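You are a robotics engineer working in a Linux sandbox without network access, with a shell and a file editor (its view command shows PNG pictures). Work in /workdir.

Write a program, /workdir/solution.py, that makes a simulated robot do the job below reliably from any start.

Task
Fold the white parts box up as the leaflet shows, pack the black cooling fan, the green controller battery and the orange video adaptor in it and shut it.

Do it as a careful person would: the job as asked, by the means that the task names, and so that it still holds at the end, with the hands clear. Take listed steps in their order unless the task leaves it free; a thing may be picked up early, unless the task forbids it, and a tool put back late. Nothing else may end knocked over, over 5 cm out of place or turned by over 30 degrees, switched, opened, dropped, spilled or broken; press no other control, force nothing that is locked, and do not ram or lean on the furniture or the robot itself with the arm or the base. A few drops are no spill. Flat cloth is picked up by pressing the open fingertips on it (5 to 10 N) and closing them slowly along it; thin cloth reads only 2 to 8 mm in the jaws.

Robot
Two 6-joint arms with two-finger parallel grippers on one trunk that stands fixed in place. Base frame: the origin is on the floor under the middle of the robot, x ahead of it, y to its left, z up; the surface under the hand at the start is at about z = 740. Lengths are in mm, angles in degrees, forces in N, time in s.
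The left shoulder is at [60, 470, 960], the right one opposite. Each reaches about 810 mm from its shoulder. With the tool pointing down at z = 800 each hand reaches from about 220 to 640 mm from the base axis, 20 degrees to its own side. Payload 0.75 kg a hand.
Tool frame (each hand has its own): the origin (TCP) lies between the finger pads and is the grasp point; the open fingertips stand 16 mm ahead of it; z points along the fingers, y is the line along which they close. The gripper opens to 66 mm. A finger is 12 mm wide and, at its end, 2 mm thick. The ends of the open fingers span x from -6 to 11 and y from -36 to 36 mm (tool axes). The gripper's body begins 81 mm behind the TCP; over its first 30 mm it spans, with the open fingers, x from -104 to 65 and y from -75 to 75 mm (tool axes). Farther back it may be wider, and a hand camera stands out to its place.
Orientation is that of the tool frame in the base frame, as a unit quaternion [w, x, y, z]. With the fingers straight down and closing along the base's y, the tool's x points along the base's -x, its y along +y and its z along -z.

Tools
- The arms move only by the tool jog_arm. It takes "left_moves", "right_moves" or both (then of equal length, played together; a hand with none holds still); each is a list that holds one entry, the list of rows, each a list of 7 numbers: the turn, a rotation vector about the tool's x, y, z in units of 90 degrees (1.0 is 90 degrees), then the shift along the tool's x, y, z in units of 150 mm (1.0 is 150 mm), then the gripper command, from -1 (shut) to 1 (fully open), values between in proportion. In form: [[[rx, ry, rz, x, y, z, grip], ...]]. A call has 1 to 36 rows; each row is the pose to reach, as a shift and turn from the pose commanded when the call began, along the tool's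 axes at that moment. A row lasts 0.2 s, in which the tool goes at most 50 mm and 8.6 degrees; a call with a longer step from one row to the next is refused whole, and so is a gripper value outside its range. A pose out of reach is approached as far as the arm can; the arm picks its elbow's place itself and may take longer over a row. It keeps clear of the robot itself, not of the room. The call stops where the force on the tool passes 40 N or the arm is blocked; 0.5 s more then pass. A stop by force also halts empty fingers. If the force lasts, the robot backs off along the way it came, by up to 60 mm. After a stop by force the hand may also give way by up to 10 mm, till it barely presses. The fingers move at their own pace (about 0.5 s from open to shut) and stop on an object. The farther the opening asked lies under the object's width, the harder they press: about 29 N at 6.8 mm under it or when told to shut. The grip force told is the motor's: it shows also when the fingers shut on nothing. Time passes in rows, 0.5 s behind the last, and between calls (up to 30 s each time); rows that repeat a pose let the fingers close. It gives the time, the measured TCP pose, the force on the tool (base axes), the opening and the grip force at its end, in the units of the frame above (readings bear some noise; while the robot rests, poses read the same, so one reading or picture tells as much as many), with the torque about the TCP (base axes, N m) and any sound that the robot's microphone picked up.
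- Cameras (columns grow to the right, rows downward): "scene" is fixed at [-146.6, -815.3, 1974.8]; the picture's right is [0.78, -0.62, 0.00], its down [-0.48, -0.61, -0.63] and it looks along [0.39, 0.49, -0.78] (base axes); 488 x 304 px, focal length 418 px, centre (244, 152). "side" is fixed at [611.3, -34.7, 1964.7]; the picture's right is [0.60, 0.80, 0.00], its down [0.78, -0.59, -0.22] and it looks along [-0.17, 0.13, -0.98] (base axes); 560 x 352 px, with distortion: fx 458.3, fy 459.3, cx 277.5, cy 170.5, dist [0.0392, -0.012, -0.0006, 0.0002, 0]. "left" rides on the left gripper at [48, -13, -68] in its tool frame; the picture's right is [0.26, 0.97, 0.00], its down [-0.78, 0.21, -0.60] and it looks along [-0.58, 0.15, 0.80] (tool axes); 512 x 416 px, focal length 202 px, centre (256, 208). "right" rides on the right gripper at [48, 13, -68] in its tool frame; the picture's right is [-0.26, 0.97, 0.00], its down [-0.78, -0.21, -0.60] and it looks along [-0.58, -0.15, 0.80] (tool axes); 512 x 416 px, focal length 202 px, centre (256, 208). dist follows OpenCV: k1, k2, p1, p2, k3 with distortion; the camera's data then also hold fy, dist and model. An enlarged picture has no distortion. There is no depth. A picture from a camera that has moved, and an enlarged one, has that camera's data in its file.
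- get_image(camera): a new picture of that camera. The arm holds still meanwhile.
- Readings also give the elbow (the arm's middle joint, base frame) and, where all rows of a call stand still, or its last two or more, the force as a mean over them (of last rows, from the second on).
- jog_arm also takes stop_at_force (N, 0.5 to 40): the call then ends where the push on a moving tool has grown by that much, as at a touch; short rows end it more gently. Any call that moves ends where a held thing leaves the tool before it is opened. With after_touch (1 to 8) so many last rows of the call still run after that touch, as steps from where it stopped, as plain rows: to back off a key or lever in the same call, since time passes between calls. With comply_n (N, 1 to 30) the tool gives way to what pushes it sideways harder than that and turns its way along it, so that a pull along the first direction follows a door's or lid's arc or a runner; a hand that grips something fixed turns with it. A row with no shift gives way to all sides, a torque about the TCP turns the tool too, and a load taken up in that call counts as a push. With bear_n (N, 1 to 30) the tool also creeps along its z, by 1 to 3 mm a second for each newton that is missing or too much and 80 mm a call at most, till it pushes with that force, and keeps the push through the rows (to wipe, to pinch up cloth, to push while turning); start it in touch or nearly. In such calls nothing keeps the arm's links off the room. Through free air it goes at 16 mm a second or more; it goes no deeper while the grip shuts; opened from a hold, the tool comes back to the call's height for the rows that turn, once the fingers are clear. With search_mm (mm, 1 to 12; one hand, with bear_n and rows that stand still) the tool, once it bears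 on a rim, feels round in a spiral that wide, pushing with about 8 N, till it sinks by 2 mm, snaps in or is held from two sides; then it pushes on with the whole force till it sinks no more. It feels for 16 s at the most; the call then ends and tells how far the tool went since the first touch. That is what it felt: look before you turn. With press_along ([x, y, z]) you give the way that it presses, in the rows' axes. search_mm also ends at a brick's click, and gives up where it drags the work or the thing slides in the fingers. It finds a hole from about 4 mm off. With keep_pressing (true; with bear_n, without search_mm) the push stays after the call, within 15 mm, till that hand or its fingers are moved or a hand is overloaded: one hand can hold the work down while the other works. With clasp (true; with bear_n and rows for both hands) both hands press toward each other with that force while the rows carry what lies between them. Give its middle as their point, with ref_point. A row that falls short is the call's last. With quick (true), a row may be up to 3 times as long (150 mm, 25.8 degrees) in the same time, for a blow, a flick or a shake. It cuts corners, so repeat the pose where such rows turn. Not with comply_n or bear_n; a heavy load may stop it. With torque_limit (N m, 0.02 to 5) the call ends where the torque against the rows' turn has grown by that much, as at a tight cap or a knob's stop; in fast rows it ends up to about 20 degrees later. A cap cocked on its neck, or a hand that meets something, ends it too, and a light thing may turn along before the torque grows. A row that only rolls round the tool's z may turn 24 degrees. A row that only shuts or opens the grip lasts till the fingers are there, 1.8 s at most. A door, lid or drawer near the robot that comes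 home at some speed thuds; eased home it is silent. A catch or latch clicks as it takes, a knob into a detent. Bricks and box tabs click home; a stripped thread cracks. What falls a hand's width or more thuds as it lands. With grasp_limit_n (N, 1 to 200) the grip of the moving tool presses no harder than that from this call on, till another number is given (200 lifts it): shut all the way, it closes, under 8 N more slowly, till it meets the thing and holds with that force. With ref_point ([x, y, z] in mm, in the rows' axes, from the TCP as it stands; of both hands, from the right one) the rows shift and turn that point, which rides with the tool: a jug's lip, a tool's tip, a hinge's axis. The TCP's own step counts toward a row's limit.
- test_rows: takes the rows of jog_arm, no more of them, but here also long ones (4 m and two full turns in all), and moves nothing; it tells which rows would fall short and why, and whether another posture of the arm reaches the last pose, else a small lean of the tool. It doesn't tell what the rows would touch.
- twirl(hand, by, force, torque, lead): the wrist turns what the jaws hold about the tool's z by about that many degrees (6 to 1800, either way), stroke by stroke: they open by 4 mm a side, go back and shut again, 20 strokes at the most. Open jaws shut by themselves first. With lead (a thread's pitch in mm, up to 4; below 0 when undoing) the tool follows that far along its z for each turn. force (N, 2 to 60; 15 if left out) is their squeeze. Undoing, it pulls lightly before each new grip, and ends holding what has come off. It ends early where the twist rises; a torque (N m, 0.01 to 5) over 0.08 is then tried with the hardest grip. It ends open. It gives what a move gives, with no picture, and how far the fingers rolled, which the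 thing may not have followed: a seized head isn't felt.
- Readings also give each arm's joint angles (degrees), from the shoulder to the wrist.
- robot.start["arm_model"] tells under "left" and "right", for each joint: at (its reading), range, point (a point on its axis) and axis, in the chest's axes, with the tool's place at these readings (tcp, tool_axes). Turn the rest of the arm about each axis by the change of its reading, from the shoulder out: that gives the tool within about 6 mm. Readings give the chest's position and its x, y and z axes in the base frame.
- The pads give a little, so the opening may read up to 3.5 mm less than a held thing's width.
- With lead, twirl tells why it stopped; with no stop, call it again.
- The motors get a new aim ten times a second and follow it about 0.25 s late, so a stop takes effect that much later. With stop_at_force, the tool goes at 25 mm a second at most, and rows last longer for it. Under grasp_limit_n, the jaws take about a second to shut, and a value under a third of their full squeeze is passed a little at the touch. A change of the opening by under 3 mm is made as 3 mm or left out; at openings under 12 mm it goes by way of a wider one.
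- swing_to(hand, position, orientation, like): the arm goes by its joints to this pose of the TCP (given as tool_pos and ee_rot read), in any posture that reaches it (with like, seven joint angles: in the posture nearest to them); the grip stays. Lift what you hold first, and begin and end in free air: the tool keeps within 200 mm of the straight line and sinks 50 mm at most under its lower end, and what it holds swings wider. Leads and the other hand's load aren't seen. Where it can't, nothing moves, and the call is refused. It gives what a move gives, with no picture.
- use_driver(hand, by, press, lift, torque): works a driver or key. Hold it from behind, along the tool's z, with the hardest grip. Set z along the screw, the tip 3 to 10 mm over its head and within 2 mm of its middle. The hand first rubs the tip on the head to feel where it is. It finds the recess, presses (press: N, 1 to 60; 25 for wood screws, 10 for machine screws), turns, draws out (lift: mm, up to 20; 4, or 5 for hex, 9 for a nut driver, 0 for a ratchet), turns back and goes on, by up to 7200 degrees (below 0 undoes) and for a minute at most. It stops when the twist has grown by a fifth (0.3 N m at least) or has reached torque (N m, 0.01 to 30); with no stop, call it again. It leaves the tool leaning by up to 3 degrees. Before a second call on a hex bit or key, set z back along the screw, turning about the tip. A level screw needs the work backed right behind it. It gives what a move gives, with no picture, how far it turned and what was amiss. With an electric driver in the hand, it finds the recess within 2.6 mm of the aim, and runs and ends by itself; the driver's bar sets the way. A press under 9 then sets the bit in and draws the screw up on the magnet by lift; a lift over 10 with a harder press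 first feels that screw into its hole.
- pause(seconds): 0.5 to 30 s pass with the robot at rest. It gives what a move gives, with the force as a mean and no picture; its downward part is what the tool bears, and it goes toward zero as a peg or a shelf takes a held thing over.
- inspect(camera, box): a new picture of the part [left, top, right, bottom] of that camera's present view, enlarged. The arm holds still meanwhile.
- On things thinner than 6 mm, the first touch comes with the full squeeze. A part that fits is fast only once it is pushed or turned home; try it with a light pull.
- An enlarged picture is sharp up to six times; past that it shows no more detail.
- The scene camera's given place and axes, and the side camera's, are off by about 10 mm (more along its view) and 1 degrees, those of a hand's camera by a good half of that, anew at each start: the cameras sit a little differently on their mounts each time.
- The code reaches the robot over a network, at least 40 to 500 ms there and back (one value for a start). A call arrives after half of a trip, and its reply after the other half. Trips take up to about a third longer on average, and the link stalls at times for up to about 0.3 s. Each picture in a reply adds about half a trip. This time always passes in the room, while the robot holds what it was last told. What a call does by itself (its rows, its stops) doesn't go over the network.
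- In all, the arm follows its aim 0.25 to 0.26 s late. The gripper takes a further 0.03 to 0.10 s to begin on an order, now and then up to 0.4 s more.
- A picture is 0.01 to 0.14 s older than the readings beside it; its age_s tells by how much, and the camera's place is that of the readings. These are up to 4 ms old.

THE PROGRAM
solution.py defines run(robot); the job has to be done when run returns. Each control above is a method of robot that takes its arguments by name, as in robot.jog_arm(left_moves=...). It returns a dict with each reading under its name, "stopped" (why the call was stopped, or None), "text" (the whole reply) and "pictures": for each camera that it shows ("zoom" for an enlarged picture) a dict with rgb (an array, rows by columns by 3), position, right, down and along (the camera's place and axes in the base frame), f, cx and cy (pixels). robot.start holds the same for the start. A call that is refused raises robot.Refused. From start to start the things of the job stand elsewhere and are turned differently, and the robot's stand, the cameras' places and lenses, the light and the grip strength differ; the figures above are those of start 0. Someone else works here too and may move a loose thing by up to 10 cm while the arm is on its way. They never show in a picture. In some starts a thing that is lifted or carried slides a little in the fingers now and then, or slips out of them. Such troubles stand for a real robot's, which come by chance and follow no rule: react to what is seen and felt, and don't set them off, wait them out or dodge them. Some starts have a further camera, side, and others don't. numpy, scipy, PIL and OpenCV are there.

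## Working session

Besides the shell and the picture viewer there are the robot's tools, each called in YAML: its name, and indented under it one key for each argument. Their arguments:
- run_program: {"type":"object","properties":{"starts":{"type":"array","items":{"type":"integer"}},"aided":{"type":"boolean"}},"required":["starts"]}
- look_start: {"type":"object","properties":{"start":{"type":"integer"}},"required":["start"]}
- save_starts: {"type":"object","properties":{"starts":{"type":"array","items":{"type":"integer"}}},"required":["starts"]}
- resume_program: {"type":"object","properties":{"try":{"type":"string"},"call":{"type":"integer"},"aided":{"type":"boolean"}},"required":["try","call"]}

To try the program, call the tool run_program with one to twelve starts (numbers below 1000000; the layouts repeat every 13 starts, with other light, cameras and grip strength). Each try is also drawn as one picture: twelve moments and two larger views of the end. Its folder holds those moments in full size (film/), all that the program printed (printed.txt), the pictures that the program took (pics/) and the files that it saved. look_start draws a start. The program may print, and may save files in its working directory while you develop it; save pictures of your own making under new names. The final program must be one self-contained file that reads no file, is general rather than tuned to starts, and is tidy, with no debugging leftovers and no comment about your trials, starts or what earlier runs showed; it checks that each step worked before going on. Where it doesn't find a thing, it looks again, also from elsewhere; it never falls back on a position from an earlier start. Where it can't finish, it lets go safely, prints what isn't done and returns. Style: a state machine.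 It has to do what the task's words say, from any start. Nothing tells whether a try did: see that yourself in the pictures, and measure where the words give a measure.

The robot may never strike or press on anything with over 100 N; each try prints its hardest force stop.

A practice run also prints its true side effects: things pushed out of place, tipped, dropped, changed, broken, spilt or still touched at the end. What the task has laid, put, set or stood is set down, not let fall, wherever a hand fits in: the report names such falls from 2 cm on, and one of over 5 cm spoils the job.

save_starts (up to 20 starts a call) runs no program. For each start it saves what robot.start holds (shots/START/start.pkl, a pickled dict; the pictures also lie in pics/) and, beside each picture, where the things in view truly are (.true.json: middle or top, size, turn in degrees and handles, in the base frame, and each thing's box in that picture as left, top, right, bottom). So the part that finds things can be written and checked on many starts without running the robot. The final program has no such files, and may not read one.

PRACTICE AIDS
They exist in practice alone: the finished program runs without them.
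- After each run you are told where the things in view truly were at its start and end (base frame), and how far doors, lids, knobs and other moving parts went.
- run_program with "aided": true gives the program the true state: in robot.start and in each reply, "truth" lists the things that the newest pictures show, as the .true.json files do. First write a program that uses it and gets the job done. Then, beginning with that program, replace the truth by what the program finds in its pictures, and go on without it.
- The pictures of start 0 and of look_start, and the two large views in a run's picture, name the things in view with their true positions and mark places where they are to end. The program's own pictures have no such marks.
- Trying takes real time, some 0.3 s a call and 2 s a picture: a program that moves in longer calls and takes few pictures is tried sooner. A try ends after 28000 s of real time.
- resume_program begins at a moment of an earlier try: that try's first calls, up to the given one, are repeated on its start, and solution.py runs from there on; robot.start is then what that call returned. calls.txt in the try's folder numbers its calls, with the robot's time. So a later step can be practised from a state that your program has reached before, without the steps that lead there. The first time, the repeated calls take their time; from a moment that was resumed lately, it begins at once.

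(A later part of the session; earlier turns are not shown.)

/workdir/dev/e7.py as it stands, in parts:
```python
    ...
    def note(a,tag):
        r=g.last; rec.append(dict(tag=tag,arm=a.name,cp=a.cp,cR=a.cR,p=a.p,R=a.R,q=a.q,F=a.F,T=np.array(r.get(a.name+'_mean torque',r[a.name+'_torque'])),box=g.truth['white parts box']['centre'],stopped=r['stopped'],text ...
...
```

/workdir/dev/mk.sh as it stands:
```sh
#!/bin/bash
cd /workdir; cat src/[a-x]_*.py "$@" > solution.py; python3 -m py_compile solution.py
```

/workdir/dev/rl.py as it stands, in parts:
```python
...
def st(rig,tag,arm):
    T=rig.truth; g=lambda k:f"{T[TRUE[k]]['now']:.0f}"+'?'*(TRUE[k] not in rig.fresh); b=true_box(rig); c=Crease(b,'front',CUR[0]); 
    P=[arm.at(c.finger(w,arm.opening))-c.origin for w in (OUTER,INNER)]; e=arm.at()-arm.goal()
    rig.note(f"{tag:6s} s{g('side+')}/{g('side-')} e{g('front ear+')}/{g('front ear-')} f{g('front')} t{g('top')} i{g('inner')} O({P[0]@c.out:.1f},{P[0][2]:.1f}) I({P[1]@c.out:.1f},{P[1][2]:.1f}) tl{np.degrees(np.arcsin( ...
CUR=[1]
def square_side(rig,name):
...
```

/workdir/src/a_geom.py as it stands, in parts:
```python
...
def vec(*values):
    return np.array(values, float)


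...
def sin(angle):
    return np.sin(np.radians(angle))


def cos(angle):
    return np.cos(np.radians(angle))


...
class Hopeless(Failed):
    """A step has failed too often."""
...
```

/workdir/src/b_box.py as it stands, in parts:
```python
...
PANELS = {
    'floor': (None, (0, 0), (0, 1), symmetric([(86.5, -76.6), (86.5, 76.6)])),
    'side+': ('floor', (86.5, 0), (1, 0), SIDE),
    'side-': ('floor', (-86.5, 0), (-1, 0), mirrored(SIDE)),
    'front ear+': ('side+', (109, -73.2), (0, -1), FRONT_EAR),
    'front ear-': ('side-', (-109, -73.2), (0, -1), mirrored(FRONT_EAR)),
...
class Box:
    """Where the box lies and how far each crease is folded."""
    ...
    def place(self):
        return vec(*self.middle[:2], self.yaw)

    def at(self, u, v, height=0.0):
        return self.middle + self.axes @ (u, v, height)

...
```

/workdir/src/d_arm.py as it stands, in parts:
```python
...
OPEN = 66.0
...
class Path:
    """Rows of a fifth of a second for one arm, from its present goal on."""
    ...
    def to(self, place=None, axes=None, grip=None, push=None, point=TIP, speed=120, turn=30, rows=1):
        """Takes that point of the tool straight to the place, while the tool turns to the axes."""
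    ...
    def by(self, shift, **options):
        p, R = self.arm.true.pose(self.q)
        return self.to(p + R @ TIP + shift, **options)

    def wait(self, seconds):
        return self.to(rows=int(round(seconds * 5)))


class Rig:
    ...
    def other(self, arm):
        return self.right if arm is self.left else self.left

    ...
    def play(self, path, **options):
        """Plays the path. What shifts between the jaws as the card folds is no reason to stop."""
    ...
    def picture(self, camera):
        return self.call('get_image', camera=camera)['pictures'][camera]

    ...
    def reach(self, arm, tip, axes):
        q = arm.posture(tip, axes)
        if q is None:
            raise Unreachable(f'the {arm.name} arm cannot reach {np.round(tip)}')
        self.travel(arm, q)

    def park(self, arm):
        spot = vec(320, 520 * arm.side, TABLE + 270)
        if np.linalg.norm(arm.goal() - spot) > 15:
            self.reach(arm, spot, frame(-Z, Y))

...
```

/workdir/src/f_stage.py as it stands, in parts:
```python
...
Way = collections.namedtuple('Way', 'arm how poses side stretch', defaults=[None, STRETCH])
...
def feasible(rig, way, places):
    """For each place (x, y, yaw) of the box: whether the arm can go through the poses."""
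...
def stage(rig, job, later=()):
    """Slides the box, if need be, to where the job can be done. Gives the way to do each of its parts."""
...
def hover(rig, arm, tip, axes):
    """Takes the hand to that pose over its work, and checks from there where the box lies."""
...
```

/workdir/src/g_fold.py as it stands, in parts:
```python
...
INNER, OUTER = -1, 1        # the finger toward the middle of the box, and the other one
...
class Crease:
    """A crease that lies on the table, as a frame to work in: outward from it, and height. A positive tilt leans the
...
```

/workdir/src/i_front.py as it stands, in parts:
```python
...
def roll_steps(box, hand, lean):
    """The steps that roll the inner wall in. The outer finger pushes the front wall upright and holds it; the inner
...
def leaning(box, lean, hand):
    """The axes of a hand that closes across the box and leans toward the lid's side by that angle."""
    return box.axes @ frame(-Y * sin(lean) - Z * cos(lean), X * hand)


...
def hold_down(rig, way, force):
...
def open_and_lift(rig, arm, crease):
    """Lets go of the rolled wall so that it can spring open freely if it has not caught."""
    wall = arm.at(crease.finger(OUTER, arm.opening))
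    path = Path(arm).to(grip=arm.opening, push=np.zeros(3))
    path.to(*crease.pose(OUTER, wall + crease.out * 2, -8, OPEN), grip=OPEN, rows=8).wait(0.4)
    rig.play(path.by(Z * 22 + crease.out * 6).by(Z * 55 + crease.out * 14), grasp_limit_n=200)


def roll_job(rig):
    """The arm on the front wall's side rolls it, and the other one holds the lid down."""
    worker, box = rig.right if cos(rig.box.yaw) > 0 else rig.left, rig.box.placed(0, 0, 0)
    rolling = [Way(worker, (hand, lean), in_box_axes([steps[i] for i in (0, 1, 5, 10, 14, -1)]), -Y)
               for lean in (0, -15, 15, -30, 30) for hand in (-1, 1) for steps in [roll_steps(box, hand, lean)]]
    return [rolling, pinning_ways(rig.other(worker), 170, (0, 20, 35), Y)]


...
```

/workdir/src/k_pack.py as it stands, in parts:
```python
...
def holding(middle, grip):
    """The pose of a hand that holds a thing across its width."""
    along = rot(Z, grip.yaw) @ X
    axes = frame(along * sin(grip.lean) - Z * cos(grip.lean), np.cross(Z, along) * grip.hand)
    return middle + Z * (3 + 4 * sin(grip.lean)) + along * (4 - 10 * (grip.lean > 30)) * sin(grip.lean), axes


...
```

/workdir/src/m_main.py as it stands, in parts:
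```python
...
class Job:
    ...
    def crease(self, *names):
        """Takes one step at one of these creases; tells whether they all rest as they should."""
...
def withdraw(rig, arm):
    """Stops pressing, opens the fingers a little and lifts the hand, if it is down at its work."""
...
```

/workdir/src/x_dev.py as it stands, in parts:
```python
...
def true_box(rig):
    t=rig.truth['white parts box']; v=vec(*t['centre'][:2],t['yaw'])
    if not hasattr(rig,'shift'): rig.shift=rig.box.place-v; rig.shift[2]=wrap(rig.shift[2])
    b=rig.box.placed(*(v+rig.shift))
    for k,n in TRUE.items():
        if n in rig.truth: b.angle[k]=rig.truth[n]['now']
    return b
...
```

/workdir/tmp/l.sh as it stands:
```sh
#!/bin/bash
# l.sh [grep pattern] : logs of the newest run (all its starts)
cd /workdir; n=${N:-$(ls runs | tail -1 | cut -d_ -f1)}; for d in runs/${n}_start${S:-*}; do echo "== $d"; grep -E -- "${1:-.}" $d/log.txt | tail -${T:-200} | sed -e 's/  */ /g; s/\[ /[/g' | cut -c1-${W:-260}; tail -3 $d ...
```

```bash
cd /workdir; tmp/l.sh
```

```text
== runs/088_start9
952s STATE roll_in #394 cpu 2
956s see #396 n554 0.85 d[0.6 0.2] -0.5 front=43+4 inner=81-5 
965s see #398 hov n158 0.74 d[0. -0.4] -0.3 
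970s #399 squared: [363, 230, 741] 175 side+=80 front ear+=72 front=36 | l e[1.2 -1.2 -0.3] F[0 1 -6] w43.7 g0.1
972s see #401 hov n210 0.84 d[-0.3 1.1] -0.5 
976s #402 squared: [364, 229, 741] 175 side-=78 front ear+=70 front=33 inner=42 | l e[-0.5 -0.4 0.7] F[0 0 -6] w43.7 g0.0
976s #402 --- roll left (1, 0): [364, 229, 741] 175 
986s #406 held: [364, 229, 741] 175 | r e[-1.4 0.4 0.2] F[1 1 20] w0.0 g25.8
988s see #408 hov n133 0.60 d[-0.1 1.9] -0.1 REJECTED []
993s see #411 n427 0.80 d[-0.3 0.8] -0.1 
999s 0 66 s79?/78? e71/71 f39 t39 i42 O(31.3,23.8) I(-17.6,67.4) tl-42 err(1.0,0.4) F(2,-6) w65.5 g0.3 c0
1000s 1 66 s79?/78? e74/74 f49 t39 i42 O(19.5,31.9) I(-29.3,76.2) tl-42 err(-2.2,0.0) F(2,-6) w65.9 g0.8 c0
1001s 2 66 s79?/78? e81/80 f67 t39 i42 O(8.0,37.3) I(-41.1,81.3) tl-42 err(-2.9,-0.4) F(5,-4) w65.9 g1.0 c0
1002s 3 66 s79?/78? e106/107 f92 t27 i42 O(-3.3,37.7) I(-52.3,81.7) tl-42 err(-2.0,-1.8) F(8,-4) w65.9 g1.6 c0
1004s 4 42 s79?/78? e108/109 f94 t26 i42 O(-3.7,38.4) I(-35.7,67.0) tl-42 err(-2.8,-0.8) F(3,5) w42.9 g1.4 c0
1005s 5 41 s79?/78? e108/109 f94 t26 i45 O(-2.2,31.0) I(-32.5,58.8) tl-42 err(-2.8,-0.9) F(3,11) w41.1 g3.6 c0
1007s 6 43 s79?/78? e110/111 f95 t26 i50 O(-0.6,26.0) I(-33.6,56.3) tl-43 err(-2.1,1.4) F(5,17) w44.8 g3.5 c0
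1008s 7 42 s79?/78? e111/112 f95 t28 i52 O(0.8,28.2) I(-33.8,54.2) tl-37 err(-1.8,4.7) F(1,12) w43.3 g4.4 c0
1009s 8 39 s79?/78? e112/113 f94 t30 i55 O(0.9,30.9) I(-33.9,52.0) tl-31 err(-2.2,7.6) F(5,18) w40.7 g3.0 c0
1010s 9 35 s79?/78? e113/113 f94 t34 i56 O(-1.3,34.0) I(-34.0,49.9) tl-26 err(-3.8,10.6) F(7,28) w36.3 g3.8 c0
 !! #424 stopped in row 3 (left hand): the force on the tool passed its limit at 44 N F[-0.5 1.4 1.6] [3. 5.6 2.1]
1013s failed stopped in row 3 (left hand): the force on the tool passed its limit at 44 N (the readings are from after the stop); the commanded pose is now the measured one
Not done: stopped while rolling the inner wall in: end
```

```bash
cd /workdir && cat >> dev/rl.py <<'EOF'
def begin(rig):
    (arm, how, *_), holding = stage(rig, roll_job(rig)); CUR[0]=how[0]
    rig.park(arm)
    hold_down(rig, holding, 17)
    hover(rig, arm, *roll_steps(rig.box, *how)[0][:2])
    return arm,how
def sync(rig):
    rig.picture('scene'); b=true_box(rig); rig.box.angle.update(b.angle); rig.log('sync')
def through(rig,arm,steps,log=()):
    (above, axes, opening, _), (beside, *_), *steps = steps
    rig.play(Path(arm).to(above,axes,grip=opening).to(beside, speed=80),grasp_limit_n=200)
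    path=Path(arm)
    for k,(tip, axes, opening, push) in enumerate(steps):
        path.to(tip, axes, grip=opening, push=push, rows=2 + int(abs(opening - path.grip) / 4))
        if k in log or k==len(steps)-1: rig.play(path); st(rig,f'{k} {opening:.0f}',arm); path=Path(arm)
def condition(rig,arm,how):
    steps=roll_steps(rig.box,*how); through(rig,arm,steps[:11])
    rig.play(Path(arm).to(*steps[5][:2],grip=OPEN,push=np.zeros(3),rows=4).to(*steps[1][:2],rows=5).to(*steps[0][:2])); sync(rig)
EOF
cat > dev/r1.py <<'EOF'
def roll_wall(rig):
    arm,how=begin(rig); condition(rig,arm,how)
    for n in ('side+','side-'): pass
    crease, rig.clicks = Crease(rig.box, 'front', *how), 0
    try:
        through(rig,arm,roll_steps(rig.box,*how),range(3,20))
        rig.play(Path(arm).to(grip=0).wait(0.6),grasp_limit_n=7); st(rig,'light',arm)
        rig.play(Path(arm).to(None, crease.axes(6), rows=4).wait(0.4)); st(rig,'+6',arm)
        rig.play(Path(arm).by(-3*Z,rows=3).wait(0.4)); st(rig,'down',arm)
        rig.play(Path(arm).by(-3*Z,rows=3).wait(0.4)); st(rig,'down',arm)
        rig.play(Path(arm).to(None, crease.axes(12), rows=4).wait(0.4)); st(rig,'+12',arm)
        open_and_lift(rig, arm, crease); st(rig,'off',arm)
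    except Failed as f: rig.note('failed',f)
    raise Hopeless('end')
EOF
dev/mk.sh dev/rl.py dev/r1.py
```

```text
(no output)
```

resume_program:
  try: "086_start9"
  call: 392
  aided: true

```text
start 9: the program ran to its end; ended at 1012 s after 34 calls; force stops 1, the hardest at 44 N; side effects: none; picture: runs/089_start9/film.png
truly, at the start (base frame, mm): white parts box middle [515.0, 177.0, 741.0], turned 166.0 degrees; black cooling fan middle [688.0, -180.0, 748.0], turned -96.0 degrees; white parts box inside top [515.0, 175.0, 743.0], turned 166.0 degrees; green controller battery middle [473.0, -189.0, 748.0], turned 159.0 degrees; orange video adaptor middle [593.0, -197.0, 748.0], turned 52.0 degrees; white parts box right back ear middle [386.0, 107.0, 741.0], turned to 0.0 degrees (shut 90.0, open 0.0); white parts box right side middle [409.0, 203.0, 741.0], turned to 0.0 degrees (shut 90.0, open 0.0); white parts box right lid wing middle [372.0, 10.0, 741.0], turned to 0.0 degrees (shut 90.0, open 0.0); white parts box back wall middle [492.0, 81.0, 741.0], turned to -0.0 degrees (shut 90.0, open 0.0); white parts box lid middle [469.0, -11.0, 741.0], turned to 0.0 degrees (shut 90.0, open 0.0); white parts box right front ear middle [434.0, 302.0, 741.0], turned to -0.0 degrees (shut 90.0, open 0.0); white parts box lid flap middle [448.0, -98.0, 741.0], turned to 0.0 degrees (shut 90.0, open 0.0); white parts box front wall middle [539.0, 274.0, 741.0], turned to -0.0 degrees (shut 90.0, open 0.0); white parts box left back ear middle [598.0, 55.0, 741.0], turned to 0.0 degrees (shut 90.0, open 0.0); white parts box wall top middle [545.0, 299.0, 741.0], turned to -0.0 degrees (shut 90.0, open 0.0); white parts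 box left lid wing middle [565.0, -37.0, 741.0], turned to 0.0 degrees (shut 90.0, open 0.0)
truly, at the end (base frame, mm): white parts box middle [368.0, 230.0, 741.0], turned 174.0 degrees; black cooling fan middle [335.0, -255.0, 748.0], turned -94.0 degrees; white parts box inside top [368.0, 229.0, 743.0], turned 174.0 degrees; green controller battery middle [473.0, -189.0, 748.0], turned 159.0 degrees; orange video adaptor middle [593.0, -197.0, 748.0], turned 52.0 degrees; white parts box inner wall middle [378.0, 316.0, 797.0], turned to 51.4 degrees (shut 90.0, open 0.0); white parts box wall top middle [380.0, 334.0, 781.0], turned to 39.2 degrees (shut 90.0, open 0.0); white parts box right front ear middle [314.0, 315.0, 769.0], turned to 79.4 degrees (shut 90.0, open 0.0); white parts box front wall middle [378.0, 320.0, 759.0], turned to 52.1 degrees (shut 90.0, open 0.0); green test plug middle [465.0, -388.0, 745.0], turned 90.0 degrees; red test plug middle [495.0, -412.0, 745.0], turned 90.0 degrees; yellow test plug middle [525.0, -404.0, 745.0], turned 90.0 degrees; white test plug middle [555.0, -396.0, 745.0], turned 90.0 degrees; white parts box right side middle [278.0, 240.0, 764.0], turned to 79.5 degrees (shut 90.0, open 0.0); black test plug middle [585.0, -388.0, 745.0], turned 90.0 degrees; white parts box left side middle [459.0, 221.0, 764.0], turned to 77.3 degrees (shut 90.0, open 0.0)
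truly, parts that move: white parts box right back ear turns from 90 (shut) to 0 (open) degrees: 0 at the start, 0 to 81.1 on the way, 81.1 at the end; white parts box right side turns from 90 (shut) to 0 (open) degrees: 0 at the start, 0 to 79.5 on the way, 79.5 at the end; white parts box right lid wing turns from 90 (shut) to 0 (open) degrees: 0 at the start, 0 to 0.4 on the way, 0.4 at the end; white parts box back wall turns from 90 (shut) to 0 (open) degrees: -0 at the start, -0.1 to 1.4 on the way, 0 at the end; white parts box lid turns from 90 (shut) to 0 (open) degrees: 0 at the start, -0.2 to 0.1 on the way, -0 at the end; white parts box right front ear turns from 90 (shut) to 0 (open) degrees: -0 at the start, -0 to 113.8 on the way, 79.4 at the end; white parts box lid flap turns from 90 (shut) to 0 (open) degrees: 0 at the start, 0 to 0.1 on the way, 0.1 at the end; white parts box front wall turns from 90 (shut) to 0 (open) degrees: -0 at the start, -0 to 95.3 on the way, 52.1 at the end
Not done: stopped while rolling the inner wall in: end
```

```bash
cd /workdir; tmp/l.sh
```

```text
== runs/089_start9
952s STATE roll_in #394 cpu 1
956s see #396 n573 0.86 d[0.2 0.1] -0.4 front ear+=70+21 front=43+4 inner=81-5 WRONG
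970s #401 held: [364, 232, 742] 175 | r e[0. 0.9 0.3] F[-3 -4 18] w0.0 g26.3
972s see #403 hov n202 0.93 d[-0.4 2. ] -0.4 
980s 8 40 s74?/69? e114/70? f95 t28 i51 O(-1.7,33.1) I(-35.9,54.4) tl-32 err(-3.2,9.6) F(4,20) w40.3 g5.1 c0
983s #407 sync: [365, 232, 741] 175 front ear+=77 front=52 top=35 inner=50
986s 3 66 s74?/69? e106/70? f94 t28 i44 O(-3.8,38.6) I(-52.9,82.5) tl-42 err(-1.1,-0.9) F(9,-4) w65.9 g0.3 c0
989s 4 42 s74?/69? e106/70? f94 t28 i44 O(-2.7,37.3) I(-34.4,65.6) tl-42 err(-1.3,-2.0) F(4,4) w42.5 g1.5 c0
990s 5 43 s74?/69? e104/70? f93 t23 i56 O(-1.1,27.0) I(-33.0,56.3) tl-43 err(-1.3,1.1) F(5,15) w43.3 g4.2 c0
991s 6 43 s74?/69? e105/70? f94 t24 i59 O(0.7,27.6) I(-33.4,54.3) tl-38 err(-0.9,3.9) F(5,12) w43.3 g3.1 c0
992s 7 41 s74?/69? e105/70? f93 t25 i63 O(1.4,30.1) I(-33.4,52.0) tl-32 err(-0.9,6.4) F(5,16) w41.1 g2.2 c0
993s 8 38 s74?/69? e106/70? f93 t27 i63 O(1.2,32.7) I(-33.6,50.7) tl-27 err(-1.6,9.3) F(8,30) w39.2 g4.2 c0
 !! #415 stopped in row 3 (left hand): the force on the tool passed its limit at 44 N F[-0.6 1.3 3.1] [3.7 4.2 1.9]
997s failed stopped in row 3 (left hand): the force on the tool passed its limit at 44 N (the readings are from after the stop); the commanded pose is now the measured one
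Not done: stopped while rolling the inner wall in: end
```

```bash
cd /workdir && cat >> dev/rl.py <<'EOF'
def hold_side(rig,arm,name):
    s=np.sign(PANELS[name][1][0])
    for lean,hand in itertools.product((30,20,40),(1,-1)):
        tip,axes=vec(86.5*s,30,28),leaning(Box(0,0,0),lean,hand)
        if feasible(rig,Way(arm,None,[(tip,axes),(tip+Z*60,axes)],None,568),rig.box.place[None])[0]: break
    else: raise Hopeless('no hold')
    tip=rig.box.at(*tip); rig.reach(arm,tip+Z*60,rig.box.axes@axes)
    rig.play(Path(arm).to(grip=44).to(tip,speed=80).to(grip=0).wait(0.6).to(push=-8*Z),grasp_limit_n=200); rig.log('side held',arm)
def begin2(rig):
    (arm, how, *_), holding = stage(rig, roll_job(rig)); CUR[0]=how[0]
    rig.park(arm); hold_side(rig,holding.arm,'side-')
    hover(rig, arm, *roll_steps(rig.box, *how)[0][:2])
    return arm,how
EOF
cat > dev/r1.py <<'EOF'
def roll_wall(rig):
    square_side(rig,'side+'); sync(rig)
    arm,how=begin2(rig); condition(rig,arm,how)
    crease, rig.clicks = Crease(rig.box, 'front', *how), 0
    try:
        through(rig,arm,roll_steps(rig.box,*how),range(3,20))
        rig.play(Path(arm).to(grip=0).wait(0.6),grasp_limit_n=7); st(rig,'light',arm)
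        rig.play(Path(arm).to(None, crease.axes(6), rows=4).wait(0.4)); st(rig,'+6',arm)
        rig.play(Path(arm).by(-3*Z,rows=3).wait(0.4)); st(rig,'down',arm)
        rig.play(Path(arm).by(-3*Z,rows=3).wait(0.4)); st(rig,'down',arm)
        rig.play(Path(arm).to(None, crease.axes(12), rows=4).wait(0.4)); st(rig,'+12',arm)
        open_and_lift(rig, arm, crease); st(rig,'off',arm)
    except Failed as f: rig.note('failed',f)
    raise Hopeless('end')
EOF
dev/mk.sh dev/rl.py dev/r1.py
```

```text
(no output)
```

resume_program:
  try: "086_start9"
  call: 392
  aided: true

```text
start 9: the program ran to its end; ended at 971 s after 9 calls; force stops 0; side effects: none; picture: runs/090_start9/film.png
truly, at the start (base frame, mm): white parts box middle [515.0, 177.0, 741.0], turned 166.0 degrees; black cooling fan middle [688.0, -180.0, 748.0], turned -96.0 degrees; white parts box inside top [515.0, 175.0, 743.0], turned 166.0 degrees; green controller battery middle [473.0, -189.0, 748.0], turned 159.0 degrees; orange video adaptor middle [593.0, -197.0, 748.0], turned 52.0 degrees; white parts box right back ear middle [386.0, 107.0, 741.0], turned to 0.0 degrees (shut 90.0, open 0.0); white parts box right side middle [409.0, 203.0, 741.0], turned to 0.0 degrees (shut 90.0, open 0.0); white parts box right lid wing middle [372.0, 10.0, 741.0], turned to 0.0 degrees (shut 90.0, open 0.0); white parts box back wall middle [492.0, 81.0, 741.0], turned to -0.0 degrees (shut 90.0, open 0.0); white parts box lid middle [469.0, -11.0, 741.0], turned to 0.0 degrees (shut 90.0, open 0.0); white parts box right front ear middle [434.0, 302.0, 741.0], turned to -0.0 degrees (shut 90.0, open 0.0); white parts box lid flap middle [448.0, -98.0, 741.0],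 turned to 0.0 degrees (shut 90.0, open 0.0); white parts box front wall middle [539.0, 274.0, 741.0], turned to -0.0 degrees (shut 90.0, open 0.0); white parts box left back ear middle [598.0, 55.0, 741.0], turned to 0.0 degrees (shut 90.0, open 0.0); white parts box wall top middle [545.0, 299.0, 741.0], turned to -0.0 degrees (shut 90.0, open 0.0); white parts box left lid wing middle [565.0, -37.0, 741.0], turned to 0.0 degrees (shut 90.0, open 0.0)
truly, at the end (base frame, mm): white parts box middle [362.0, 230.0, 741.0], turned 175.0 degrees; black cooling fan middle [335.0, -255.0, 748.0], turned -94.0 degrees; white parts box inside top [362.0, 228.0, 743.0], turned 175.0 degrees; green controller battery middle [473.0, -189.0, 748.0], turned 159.0 degrees; orange video adaptor middle [593.0, -197.0, 748.0], turned 52.0 degrees; white parts box inner wall middle [372.0, 334.0, 794.0], turned to 41.4 degrees (shut 90.0, open 0.0); white parts box wall top middle [373.0, 343.0, 772.0], turned to 39.1 degrees (shut 90.0, open 0.0); white parts box right front ear middle [306.0, 317.0, 769.0], turned to 72.2 degrees (shut 90.0, open 0.0); white parts box front wall middle [371.0, 324.0, 755.0], turned to 36.2 degrees (shut 90.0, open 0.0); green test plug middle [465.0, -388.0, 745.0], turned 90.0 degrees; white parts box left front ear middle [439.0, 306.0, 772.0], turned to 70.3 degrees (shut 90.0, open 0.0); red test plug middle [495.0, -412.0, 745.0], turned 90.0 degrees; yellow test plug middle [525.0, -404.0, 745.0], turned 90.0 degrees; white parts box right side middle [272.0, 238.0, 764.0], turned to 79.6 degrees (shut 90.0, open 0.0); white test plug middle [555.0, -396.0, 745.0], turned 90.0 degrees; black test plug middle [585.0, -388.0, 745.0], turned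 90.0 degrees
truly, parts that move: white parts box right back ear turns from 90 (shut) to 0 (open) degrees: 0 at the start, 0 to 81.1 on the way, 81.1 at the end; white parts box right side turns from 90 (shut) to 0 (open) degrees: 0 at the start, 0 to 79.6 on the way, 79.6 at the end; white parts box right lid wing turns from 90 (shut) to 0 (open) degrees: 0 at the start, 0 to 0.4 on the way, 0.4 at the end; white parts box back wall turns from 90 (shut) to 0 (open) degrees: -0 at the start, -0 to 0.1 on the way, 0.1 at the end; white parts box lid turns from 90 (shut) to 0 (open) degrees: 0 at the start, -0.2 to 0 on the way, -0.2 at the end; white parts box right front ear turns from 90 (shut) to 0 (open) degrees: -0 at the start, -0 to 72.2 on the way, 72.2 at the end; white parts box lid flap turns from 90 (shut) to 0 (open) degrees: 0 at the start, 0 to 0 on the way, 0 at the end; white parts box front wall turns from 90 (shut) to 0 (open) degrees: -0 at the start, -0 to 42.7 on the way, 36.2 at the end
Not done: stopped while rolling the inner wall in: no hold
```

```bash
cd /workdir; tmp/l.sh
```

```text
== runs/090_start9
952s STATE roll_in #394 cpu 0
955s see #396 n561 0.86 d[-0. 0.1] -0.4 inner=81-4 
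964s see #398 hov n164 0.76 d[-0.3 -0.5] -0.3 
968s #399 squared: [362, 230, 741] 175 side+=80 front ear+=72 front=36 | l e[1.3 -0.4 -0.6] F[0 0 -6] w43.7 g0.1
968s #400 sync: [362, 230, 741] 175 
Not done: stopped while rolling the inner wall in: no hold
```

```bash
cd /workdir && cat >> dev/rl.py <<'EOF'
def get_in(rig):
    for attempt in range(4):
        arm,how=begin(rig)
        crease, rig.clicks = Crease(rig.box, 'front', *how), 0
        steps=roll_steps(rig.box,*how)
        try: through(rig,arm,steps[:-3])
        except Stopped: pass
        if rig.truth['inner wall']['now']>85: return arm,how,crease,steps[-3:]
        for a in (arm,rig.other(arm)): withdraw(rig,a)
        sync(rig)
    raise Hopeless('jam')
EOF
cat > dev/r1.py <<'EOF'
def roll_wall(rig):
    arm,how,crease,rest=get_in(rig)
    try:
        for tip,axes,opening,push in rest:
            rig.play(Path(arm).to(tip, axes, grip=opening, push=push, rows=3)); st(rig,f'{opening:.0f}',arm)
        rig.play(Path(arm).to(grip=0).wait(0.6),grasp_limit_n=7); st(rig,'light',arm)
        rig.play(Path(arm).to(None, crease.axes(6), rows=4).wait(0.4)); st(rig,'+6',arm)
        rig.play(Path(arm).by(-3*Z,rows=3).wait(0.4)); st(rig,'down',arm)
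        rig.play(Path(arm).by(-3*Z,rows=3).wait(0.4)); st(rig,'down',arm)
        rig.play(Path(arm).to(None, crease.axes(12), rows=4).wait(0.4)); st(rig,'+12',arm)
        open_and_lift(rig, arm, crease); st(rig,'off',arm)
    except Failed as f: rig.note('failed',f)
    raise Hopeless('end')
EOF
dev/mk.sh dev/rl.py dev/r1.py
```

```text
(no output)
```

resume_program:
  try: "086_start9"
  call: 392
  aided: true

```text
start 9: the program ran to its end; ended at 1065 s after 68 calls; force stops 2, the hardest at 48 N; side effects: none; picture: runs/091_start9/film.png
truly, at the start (base frame, mm): white parts box middle [515.0, 177.0, 741.0], turned 166.0 degrees; black cooling fan middle [688.0, -180.0, 748.0], turned -96.0 degrees; white parts box inside top [515.0, 175.0, 743.0], turned 166.0 degrees; green controller battery middle [473.0, -189.0, 748.0], turned 159.0 degrees; orange video adaptor middle [593.0, -197.0, 748.0], turned 52.0 degrees; white parts box right back ear middle [386.0, 107.0, 741.0], turned to 0.0 degrees (shut 90.0, open 0.0); white parts box right side middle [409.0, 203.0, 741.0], turned to 0.0 degrees (shut 90.0, open 0.0); white parts box right lid wing middle [372.0, 10.0, 741.0], turned to 0.0 degrees (shut 90.0, open 0.0); white parts box back wall middle [492.0, 81.0, 741.0], turned to -0.0 degrees (shut 90.0, open 0.0); white parts box lid middle [469.0, -11.0, 741.0], turned to 0.0 degrees (shut 90.0, open 0.0); white parts box right front ear middle [434.0, 302.0, 741.0], turned to -0.0 degrees (shut 90.0, open 0.0); white parts box lid flap middle [448.0, -98.0, 741.0], turned to 0.0 degrees (shut 90.0, open 0.0); white parts box front wall middle [539.0, 274.0, 741.0], turned to -0.0 degrees (shut 90.0, open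 0.0); white parts box left back ear middle [598.0, 55.0, 741.0], turned to 0.0 degrees (shut 90.0, open 0.0); white parts box wall top middle [545.0, 299.0, 741.0], turned to -0.0 degrees (shut 90.0, open 0.0); white parts box left lid wing middle [565.0, -37.0, 741.0], turned to 0.0 degrees (shut 90.0, open 0.0)
truly, at the end (base frame, mm): white parts box middle [371.0, 228.0, 742.0], turned 173.0 degrees; black cooling fan middle [335.0, -255.0, 748.0], turned -94.0 degrees; white parts box inside top [370.0, 227.0, 743.0], turned 173.0 degrees; green controller battery middle [473.0, -189.0, 748.0], turned 159.0 degrees; orange video adaptor middle [593.0, -197.0, 748.0], turned 52.0 degrees; white parts box wall top middle [383.0, 332.0, 780.0], turned to 36.7 degrees (shut 90.0, open 0.0); white parts box inner wall middle [381.0, 313.0, 794.0], turned to 63.6 degrees (shut 90.0, open 0.0); white parts box right front ear middle [317.0, 314.0, 769.0], turned to 79.2 degrees (shut 90.0, open 0.0); white parts box front wall middle [381.0, 318.0, 759.0], turned to 51.9 degrees (shut 90.0, open 0.0); green test plug middle [465.0, -388.0, 745.0], turned 90.0 degrees; red test plug middle [495.0, -412.0, 745.0], turned 90.0 degrees; yellow test plug middle [525.0, -404.0, 745.0], turned 90.0 degrees; white test plug middle [555.0, -396.0, 745.0], turned 90.0 degrees; white parts box right side middle [281.0, 239.0, 764.0], turned to 79.5 degrees (shut 90.0, open 0.0); black test plug middle [585.0, -388.0, 745.0], turned 90.0 degrees; blue test plug middle [615.0, -412.0, 745.0], turned 90.0 degrees
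truly, parts that move: white parts box right back ear turns from 90 (shut) to 0 (open) degrees: 0 at the start, 0 to 81.1 on the way, 81.1 at the end; white parts box right side turns from 90 (shut) to 0 (open) degrees: 0 at the start, 0 to 79.5 on the way, 79.5 at the end; white parts box right lid wing turns from 90 (shut) to 0 (open) degrees: 0 at the start, 0 to 0.4 on the way, 0.4 at the end; white parts box back wall turns from 90 (shut) to 0 (open) degrees: -0 at the start, -0.2 to 0.2 on the way, -0 at the end; white parts box lid turns from 90 (shut) to 0 (open) degrees: 0 at the start, -0.2 to 0.2 on the way, 0 at the end; white parts box right front ear turns from 90 (shut) to 0 (open) degrees: -0 at the start, -0 to 105.8 on the way, 79.2 at the end; white parts box lid flap turns from 90 (shut) to 0 (open) degrees: 0 at the start, 0 to 0.1 on the way, 0.1 at the end; white parts box front wall turns from 90 (shut) to 0 (open) degrees: -0 at the start, -0 to 91.4 on the way, 51.9 at the end
Not done: stopped while rolling the inner wall in: end
```

```bash
cd /workdir; tmp/l.sh | grep -v "see #"
```

```text
== runs/091_start9
952s STATE roll_in #394 cpu 1
969s #401 held: [364, 232, 742] 175 | r e[0.5 1.2 0.3] F[2 2 18] w0.0 g25.9
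 !! #405 stopped in row 28 (left hand): the force on the tool passed its limit at 48 N F[0.2 1.2 1.4] [3.9 5.7 2.5]
990s #415 sync: [366, 231, 742] 174 front ear+=78 front=51 top=36 inner=51
996s #419 held: [366, 231, 741] 174 side+=78 side-=77 | r e[-0.1 1.2 0.4] F[5 8 18] w0.0 g25.8
 !! #423 stopped in row 27 (left hand): the force on the tool passed its limit at 46 N F[0.9 1. 2.7] [2.7 4.6 1. ]
1017s #433 sync: [369, 228, 741] 173 top=39
1023s #438 held: [370, 230, 742] 173 side+=80 | r e[-0.7 1.3 0.5] F[-3 -4 15] w0.0 g25.7
1035s 12 20 s80?/85 e91/70? f90 t41 i104 O(-0.7,26.5) I(-23.6,27.6) tl-3 err(-2.5,2.5) F(9,18) w22.9 g13.6 c0
1036s 17 s80?/86 e91/70? f90 t48 i108 O(0.1,24.8) I(-18.8,24.1) tl2 err(-1.6,1.4) F(8,13) w18.9 g12.1 c0
 !! #444 stopped in row 3 (left hand): the held thing left the tool; F[2.2 -0.5 2.7] [5.3 10.3 3. ]
1041s 13 s80?/88 e90/70? f90 t64 i108 O(1.1,19.0) I(-12.2,18.5) tl2 err(-0.9,-2.6) F(2,6) w13.3 g3.3 c0
1042s 8 s80?/88 e90/70? f90 t65 i114 O(0.4,18.6) I(-8.8,18.2) tl2 err(-1.6,-1.9) F(4,8) w9.2 g4.6 c0
1044s light s80?/88 e90/70? f90 t65 i114 O(0.5,18.5) I(-8.7,18.1) tl2 err(-1.5,-2.0) F(3,7) w9.2 g3.7 c0
1046s +6 s80?/88 e90/70? f90 t67 i113 O(0.8,18.7) I(-8.0,17.8) tl6 err(-1.0,-2.1) F(9,5) w8.9 g21.0 c0
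1047s down s80?/88 e90/70? f90 t67 i113 O(0.8,18.6) I(-8.0,17.6) tl6 err(-1.1,0.8) F(6,17) w8.9 g21.7 c0
1049s down s80?/88 e90/70? f90 t67 i113 O(0.8,18.4) I(-8.4,17.4) tl6 err(-1.2,3.6) F(8,26) w9.2 g21.5 c0
1050s +12 s80?/88 e90/70? f91 t67 i113 O(3.2,16.4) I(-8.3,13.9) tl12 err(0.0,0.8) F(10,13) w11.8 g8.4 c0
1054s off s80?/88? e79/70? f52 t37 i64 O(25.5,93.6) I(-39.8,102.5) tl-8 err(0.3,0.1) F(-0,-6) w65.9 g0.1 c0
Not done: stopped while rolling the inner wall in: end
```

```bash
cd /workdir && cat >> dev/rl.py <<'EOF'
def rock(rig,arm,crease,h,t0,t1=5,down=6,n=3):
    def width(t): return (46.5-h)*sin(-t)+9.3*cos(t) if t<0 else 9.3
    def pose(t,hh=h): return crease.pose(OUTER,crease.at(1.4,hh),t,width(t))
    w=width(t0)+2
    rig.play(Path(arm).to(*crease.pose(OUTER,crease.at(1.4,h),t0,w),grip=w,push=np.zeros(3),rows=6).wait(0.4),grasp_limit_n=200); st(rig,f'h{h} {t0}',arm)
    rig.play(Path(arm).to(*pose(t0),grip=0,push=-down*Z,rows=2).wait(0.6)); st(rig,'pinch',arm)
    for t in np.linspace(t0,t1,n+1)[1:]:
        rig.play(Path(arm).to(*pose(t),rows=4)); st(rig,f'rock{t:.0f}',arm)
EOF
cat > dev/r1.py <<'EOF'
def roll_wall(rig):
    arm,how,crease,rest=get_in(rig)
    try:
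        for tip,axes,opening,push in rest:
            rig.play(Path(arm).to(tip, axes, grip=opening, push=push, rows=3))
        st(rig,'in',arm)
        for h,t0 in ((34,-22),(28,-15),(38,-30),(30,-25)):
            if rig.clicks<2: rock(rig,arm,crease,h,t0)
        open_and_lift(rig, arm, crease); st(rig,'off',arm)
    except Failed as f: rig.note('failed',f)
    raise Hopeless('end')
EOF
dev/mk.sh dev/rl.py dev/r1.py
```

```text
(no output)
```

resume_program:
  try: "086_start9"
  call: 392
  aided: true

```text
start 9: the program ran to its end; ended at 1088 s after 79 calls; force stops 2, the hardest at 46 N; side effects: none; picture: runs/092_start9/film.png
truly, at the start (base frame, mm): white parts box middle [515.0, 177.0, 741.0], turned 166.0 degrees; black cooling fan middle [688.0, -180.0, 748.0], turned -96.0 degrees; white parts box inside top [515.0, 175.0, 743.0], turned 166.0 degrees; green controller battery middle [473.0, -189.0, 748.0], turned 159.0 degrees; orange video adaptor middle [593.0, -197.0, 748.0], turned 52.0 degrees; white parts box right back ear middle [386.0, 107.0, 741.0], turned to 0.0 degrees (shut 90.0, open 0.0); white parts box right side middle [409.0, 203.0, 741.0], turned to 0.0 degrees (shut 90.0, open 0.0); white parts box right lid wing middle [372.0, 10.0, 741.0], turned to 0.0 degrees (shut 90.0, open 0.0); white parts box back wall middle [492.0, 81.0, 741.0], turned to -0.0 degrees (shut 90.0, open 0.0); white parts box lid middle [469.0, -11.0, 741.0], turned to 0.0 degrees (shut 90.0, open 0.0); white parts box right front ear middle [434.0, 302.0, 741.0], turned to -0.0 degrees (shut 90.0, open 0.0); white parts box lid flap middle [448.0, -98.0, 741.0], turned to 0.0 degrees (shut 90.0, open 0.0);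 white parts box front wall middle [539.0, 274.0, 741.0], turned to -0.0 degrees (shut 90.0, open 0.0); white parts box left back ear middle [598.0, 55.0, 741.0], turned to 0.0 degrees (shut 90.0, open 0.0); white parts box wall top middle [545.0, 299.0, 741.0], turned to -0.0 degrees (shut 90.0, open 0.0); white parts box left lid wing middle [565.0, -37.0, 741.0], turned to 0.0 degrees (shut 90.0, open 0.0)
truly, at the end (base frame, mm): white parts box middle [367.0, 231.0, 742.0], turned 174.0 degrees; black cooling fan middle [335.0, -255.0, 748.0], turned -94.0 degrees; white parts box inside top [366.0, 229.0, 743.0], turned 174.0 degrees; green controller battery middle [473.0, -189.0, 748.0], turned 159.0 degrees; orange video adaptor middle [593.0, -197.0, 748.0], turned 52.0 degrees; white parts box wall top middle [377.0, 335.0, 781.0], turned to 36.6 degrees (shut 90.0, open 0.0); white parts box inner wall middle [375.0, 314.0, 793.0], turned to 67.5 degrees (shut 90.0, open 0.0); white parts box right front ear middle [312.0, 315.0, 769.0], turned to 79.4 degrees (shut 90.0, open 0.0); white parts box front wall middle [376.0, 321.0, 759.0], turned to 52.2 degrees (shut 90.0, open 0.0); green test plug middle [465.0, -388.0, 745.0], turned 90.0 degrees; red test plug middle [495.0, -412.0, 745.0], turned 90.0 degrees; yellow test plug middle [525.0, -404.0, 745.0], turned 90.0 degrees; white test plug middle [555.0, -396.0, 745.0], turned 90.0 degrees; white parts box right side middle [276.0, 240.0, 764.0], turned to 79.5 degrees (shut 90.0, open 0.0); black test plug middle [585.0, -388.0, 745.0], turned 90.0 degrees; white parts box left side middle [457.0, 222.0, 764.0], turned to 77.4 degrees (shut 90.0, open 0.0)
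truly, parts that move: white parts box right back ear turns from 90 (shut) to 0 (open) degrees: 0 at the start, 0 to 81.1 on the way, 81.1 at the end; white parts box right side turns from 90 (shut) to 0 (open) degrees: 0 at the start, 0 to 79.5 on the way, 79.5 at the end; white parts box right lid wing turns from 90 (shut) to 0 (open) degrees: 0 at the start, 0 to 0.4 on the way, 0.4 at the end; white parts box back wall turns from 90 (shut) to 0 (open) degrees: -0 at the start, -4.6 to 0.6 on the way, -0 at the end; white parts box lid turns from 90 (shut) to 0 (open) degrees: 0 at the start, -0.2 to 3.9 on the way, 0 at the end; white parts box right front ear turns from 90 (shut) to 0 (open) degrees: -0 at the start, -0 to 110.7 on the way, 79.4 at the end; white parts box lid flap turns from 90 (shut) to 0 (open) degrees: 0 at the start, 0 to 0.1 on the way, 0.1 at the end; white parts box front wall turns from 90 (shut) to 0 (open) degrees: -0 at the start, -0 to 93.1 on the way, 52.2 at the end
Not done: stopped while rolling the inner wall in: end
```

```bash
cd /workdir; tmp/l.sh | grep -v "see #"
```

```text
== runs/092_start9
952s STATE roll_in #394 cpu 0
969s #401 held: [364, 232, 741] 175 | r e[-0.2 1.4 0.3] F[2 2 19] w0.0 g25.9
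 !! #405 stopped in row 28 (left hand): the force on the tool passed its limit at 45 N F[-3.5 2.1 2.8] [4.3 6.5 2.4]
990s #415 sync: [366, 231, 742] 174 front ear+=78 front=51 top=36 inner=51
997s #420 held: [366, 232, 742] 174 side+=78 side-=77 | r e[0.5 -0.3 0.3] F[-4 -9 18] w0.0 g25.1
 !! #424 stopped in row 26 (left hand): the force on the tool passed its limit at 46 N F[-1.5 2. 2.6] [3.3 6.3 2. ]
1017s #434 sync: [369, 230, 741] 174 
1023s #438 held: [369, 231, 741] 174 | r e[-1.2 1.4 0.3] F[4 8 20] w0.0 g25.6
1035s 12 21 s79?/85 e92/70? f91 t42 i102 O(-0.8,27.6) I(-23.4,28.9) tl-3 err(-1.4,3.7) F(9,21) w22.6 g11.5 c0
1039s in s79?/88 e90/70? f90 t66 i114 O(-0.6,18.2) I(-9.8,17.8) tl2 err(-0.7,-2.3) F(3,7) w9.2 g5.1 c0
1042s h34 -22 s79?/88? e90/70? f89 t54 i112 O(-0.3,32.3) I(-13.0,37.4) tl-22 err(-0.2,-2.0) F(1,0) w13.7 g27.9 c0
1044s pinch s79?/88? e90/70? f90 t55 i115 O(-0.2,29.7) I(-12.6,34.7) tl-22 err(-0.0,-4.3) F(-2,1) w13.3 g27.1 c0
1046s rock-13 s79?/88? e90/70? f90 t61 i118 O(-0.4,28.9) I(-10.2,31.1) tl-13 err(0.7,-5.4) F(-2,-7) w10.0 g32.8 c0
1047s rock-4 s79?/88? e90/70? f90 t63 i116 O(-0.1,30.1) I(-8.2,30.6) tl-4 err(1.1,-4.0) F(2,2) w8.1 g33.0 c0
1048s rock5 s79?/88? e90/70? f90 t67 i113 O(-0.1,31.9) I(-8.6,31.2) tl5 err(0.4,-2.0) F(3,5) w8.5 g33.3 c0
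1050s h28 -15 s79?/88? e89/70? f88 t57 i100 O(0.6,28.0) I(-15.1,32.2) tl-15 err(0.6,0.0) F(-0,6) w16.3 g2.2 c0
1052s pinch s79?/88? e90/70? f90 t60 i118 O(-0.1,27.6) I(-10.5,30.4) tl-15 err(1.5,-0.8) F(1,13) w10.7 g32.9 c0
1053s rock-8 s79?/88? e90/70? f90 t66 i113 O(0.0,27.9) I(-9.1,29.2) tl-8 err(1.5,-0.3) F(2,8) w9.2 g30.5 c0
1055s rock-2 s79?/88? e90/70? f90 t69 i111 O(-0.3,28.0) I(-8.4,28.2) tl-1 err(0.8,-0.1) F(3,13) w8.1 g27.1 c0
1056s rock5 s79?/88 e90/70? f90 t70 i110 O(0.3,27.9) I(-8.6,27.1) tl5 err(0.6,-0.1) F(5,13) w8.9 g28.2 c0
1059s h38 -30 s79?/88? e89/70? f88 t46 i104 O(0.3,35.6) I(-13.8,43.8) tl-30 err(-0.4,-1.9) F(1,2) w16.3 g9.2 c0
1060s pinch s79?/88? e89/70? f89 t44 i111 O(0.6,33.6) I(-11.8,40.7) tl-30 err(-0.2,-3.9) F(-2,2) w14.4 g33.3 c0
1062s rock-18 s79?/88? e90/70? f90 t44 i121 O(0.7,33.8) I(-9.5,37.1) tl-18 err(1.1,-4.4) F(1,-5) w10.7 g27.8 c0
1064s rock-7 s79?/88? e90/70? f90 t58 i120 O(0.3,33.8) I(-8.5,34.8) tl-6 err(1.1,-4.3) F(2,4) w8.9 g33.4 c0
1065s rock5 s79?/88? e90/70? f90 t63 i117 O(0.7,34.7) I(-7.8,33.9) tl5 err(1.1,-3.3) F(3,5) w8.5 g32.7 c0
1068s h30 -25 s79?/88? e89/70? f88 t52 i95 O(1.4,29.3) I(-15.1,36.9) tl-25 err(1.1,-0.6) F(1,3) w18.1 g2.9 c0
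1069s pinch s79?/88? e90/70? f89 t53 i110 O(0.7,29.7) I(-11.7,35.5) tl-25 err(1.5,-0.7) F(1,8) w13.7 g31.3 c0
1070s rock-15 s79?/88? e90/70? f90 t65 i114 O(0.2,30.2) I(-10.1,32.9) tl-15 err(1.5,-0.1) F(2,4) w10.7 g22.7 c0
1072s rock-5 s79?/88 e90/70? f90 t67 i113 O(0.3,30.1) I(-8.1,30.8) tl-5 err(1.5,-0.1) F(4,11) w8.5 g33.4 c0
1074s rock5 s79?/88 e90/70? f90 t69 i111 O(0.5,30.4) I(-8.0,29.6) tl5 err(1.0,0.4) F(4,12) w8.5 g32.6 c0
1077s off s79?/88? e79/70? f52 t37 i68 O(21.8,108.4) I(-43.5,117.4) tl-8 err(-0.7,1.0) F(-0,-6) w65.9 g0.0 c0
Not done: stopped while rolling the inner wall in: end
```

```bash
cd /workdir && grep -l "click" runs/*/log.txt runs/*/printed.txt 2>/dev/null | tr '\n' ' '; echo; for f in $(grep -l "click" runs/*/log.txt | head -8); do echo "== $f"; grep -m2 -B3 -A1 "click" $f | sed -e 's/  */ /g' | cut -c1-210; done
```

```text
runs/044_start1/log.txt runs/072_start1/log.txt runs/083_start0/log.txt 
== runs/044_start1/log.txt
909s #465 step: [378, 113, 741] -13 front ear+=89 front ear-=89 front=78 top=55 inner=72 | r e[ 4.1 11.5 24.3] F[-7 -9 21] w23.8 g20.6
910s #467 step: [378, 112, 742] -13 t1 front=84 top=23 inner=114 back=-2 lid=2 | r e[ 4.7 15.6 25.2] F[-6 -7 19] w16.6 g23.3
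910s #468 rolled: [378, 112, 742] -13 t1 | r e[ 4.7 15.6 25.2] F[-6 -7 19] w16.6 g23.3
 !! heard: click, click
 !! stopped in row 4 (right hand): the held thing left the tool; the commanded pose is now the measured one
== runs/072_start1/log.txt
962s open [89.6, 74.9, 103.9] 66.1 0.1 [ 5.4 11.9 -4.4] tilt -6.7
966s #479 pressed: [340, 92, 741] 11 top=75 inner=104 | r e[ 1.5 0.4 -1.5] F[-3 -6 12] w0.0 g22.9 || e[-1.2 3.4 -1.3] F[ 1 1 21]
967s 8 [89.8, 74.9, 103.9] 0.0 22.2 [-2.3 -4.4 1.7] tilt 0.1
 !! heard: click, click F[ 0.9 1.3 23.2] [ -5.8 -10.5 15.5]
969s #481 pressed: [342, 93, 741] 12 top=79 inner=100 | r e[ 3.1 3.8 -0.3] F[ -6 -10 16] w0.0 g22.7 || e[-1. 4.3 -1.3] F[ 1 1 23]
== runs/083_start0/log.txt
 !! #389 stopped in row 30 (right hand): the held thing left the tool; the commanded pose is now the measured one F[ 0.5 -0.7 5.6] [-1.5 -2.7 0. ]
 !! #393 stopped in row 14 (right hand): the held thing left the tool; the commanded pose is now the measured one F[ 0.5 -0.5 5.4] [-1.1 -4.9 0.9]
1011s #398 pinched: [379, 119, 742] 11 side-=88 front ear+=90 front ear-=90 front=90 top=72 inner=108 | r e[-3. 2.6 0.7] F[2 2 2] w8.3 g24.4 || e[-0.3 2.8 -1.1] F[ 2 0 19]
 !! #400 heard: click, click F[ 1.3 -0.8 19.8] [-2.3 -3.1 10.7]
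1016s #400 rocked: [378, 119, 741] 11 top=80 inner=101 | r e[-2.8 2.3 -0.9] F[-2 -3 11] w8.8 g28.9 || e[-0.2 2.7 -1.1] F[ 1 -1 20]
```

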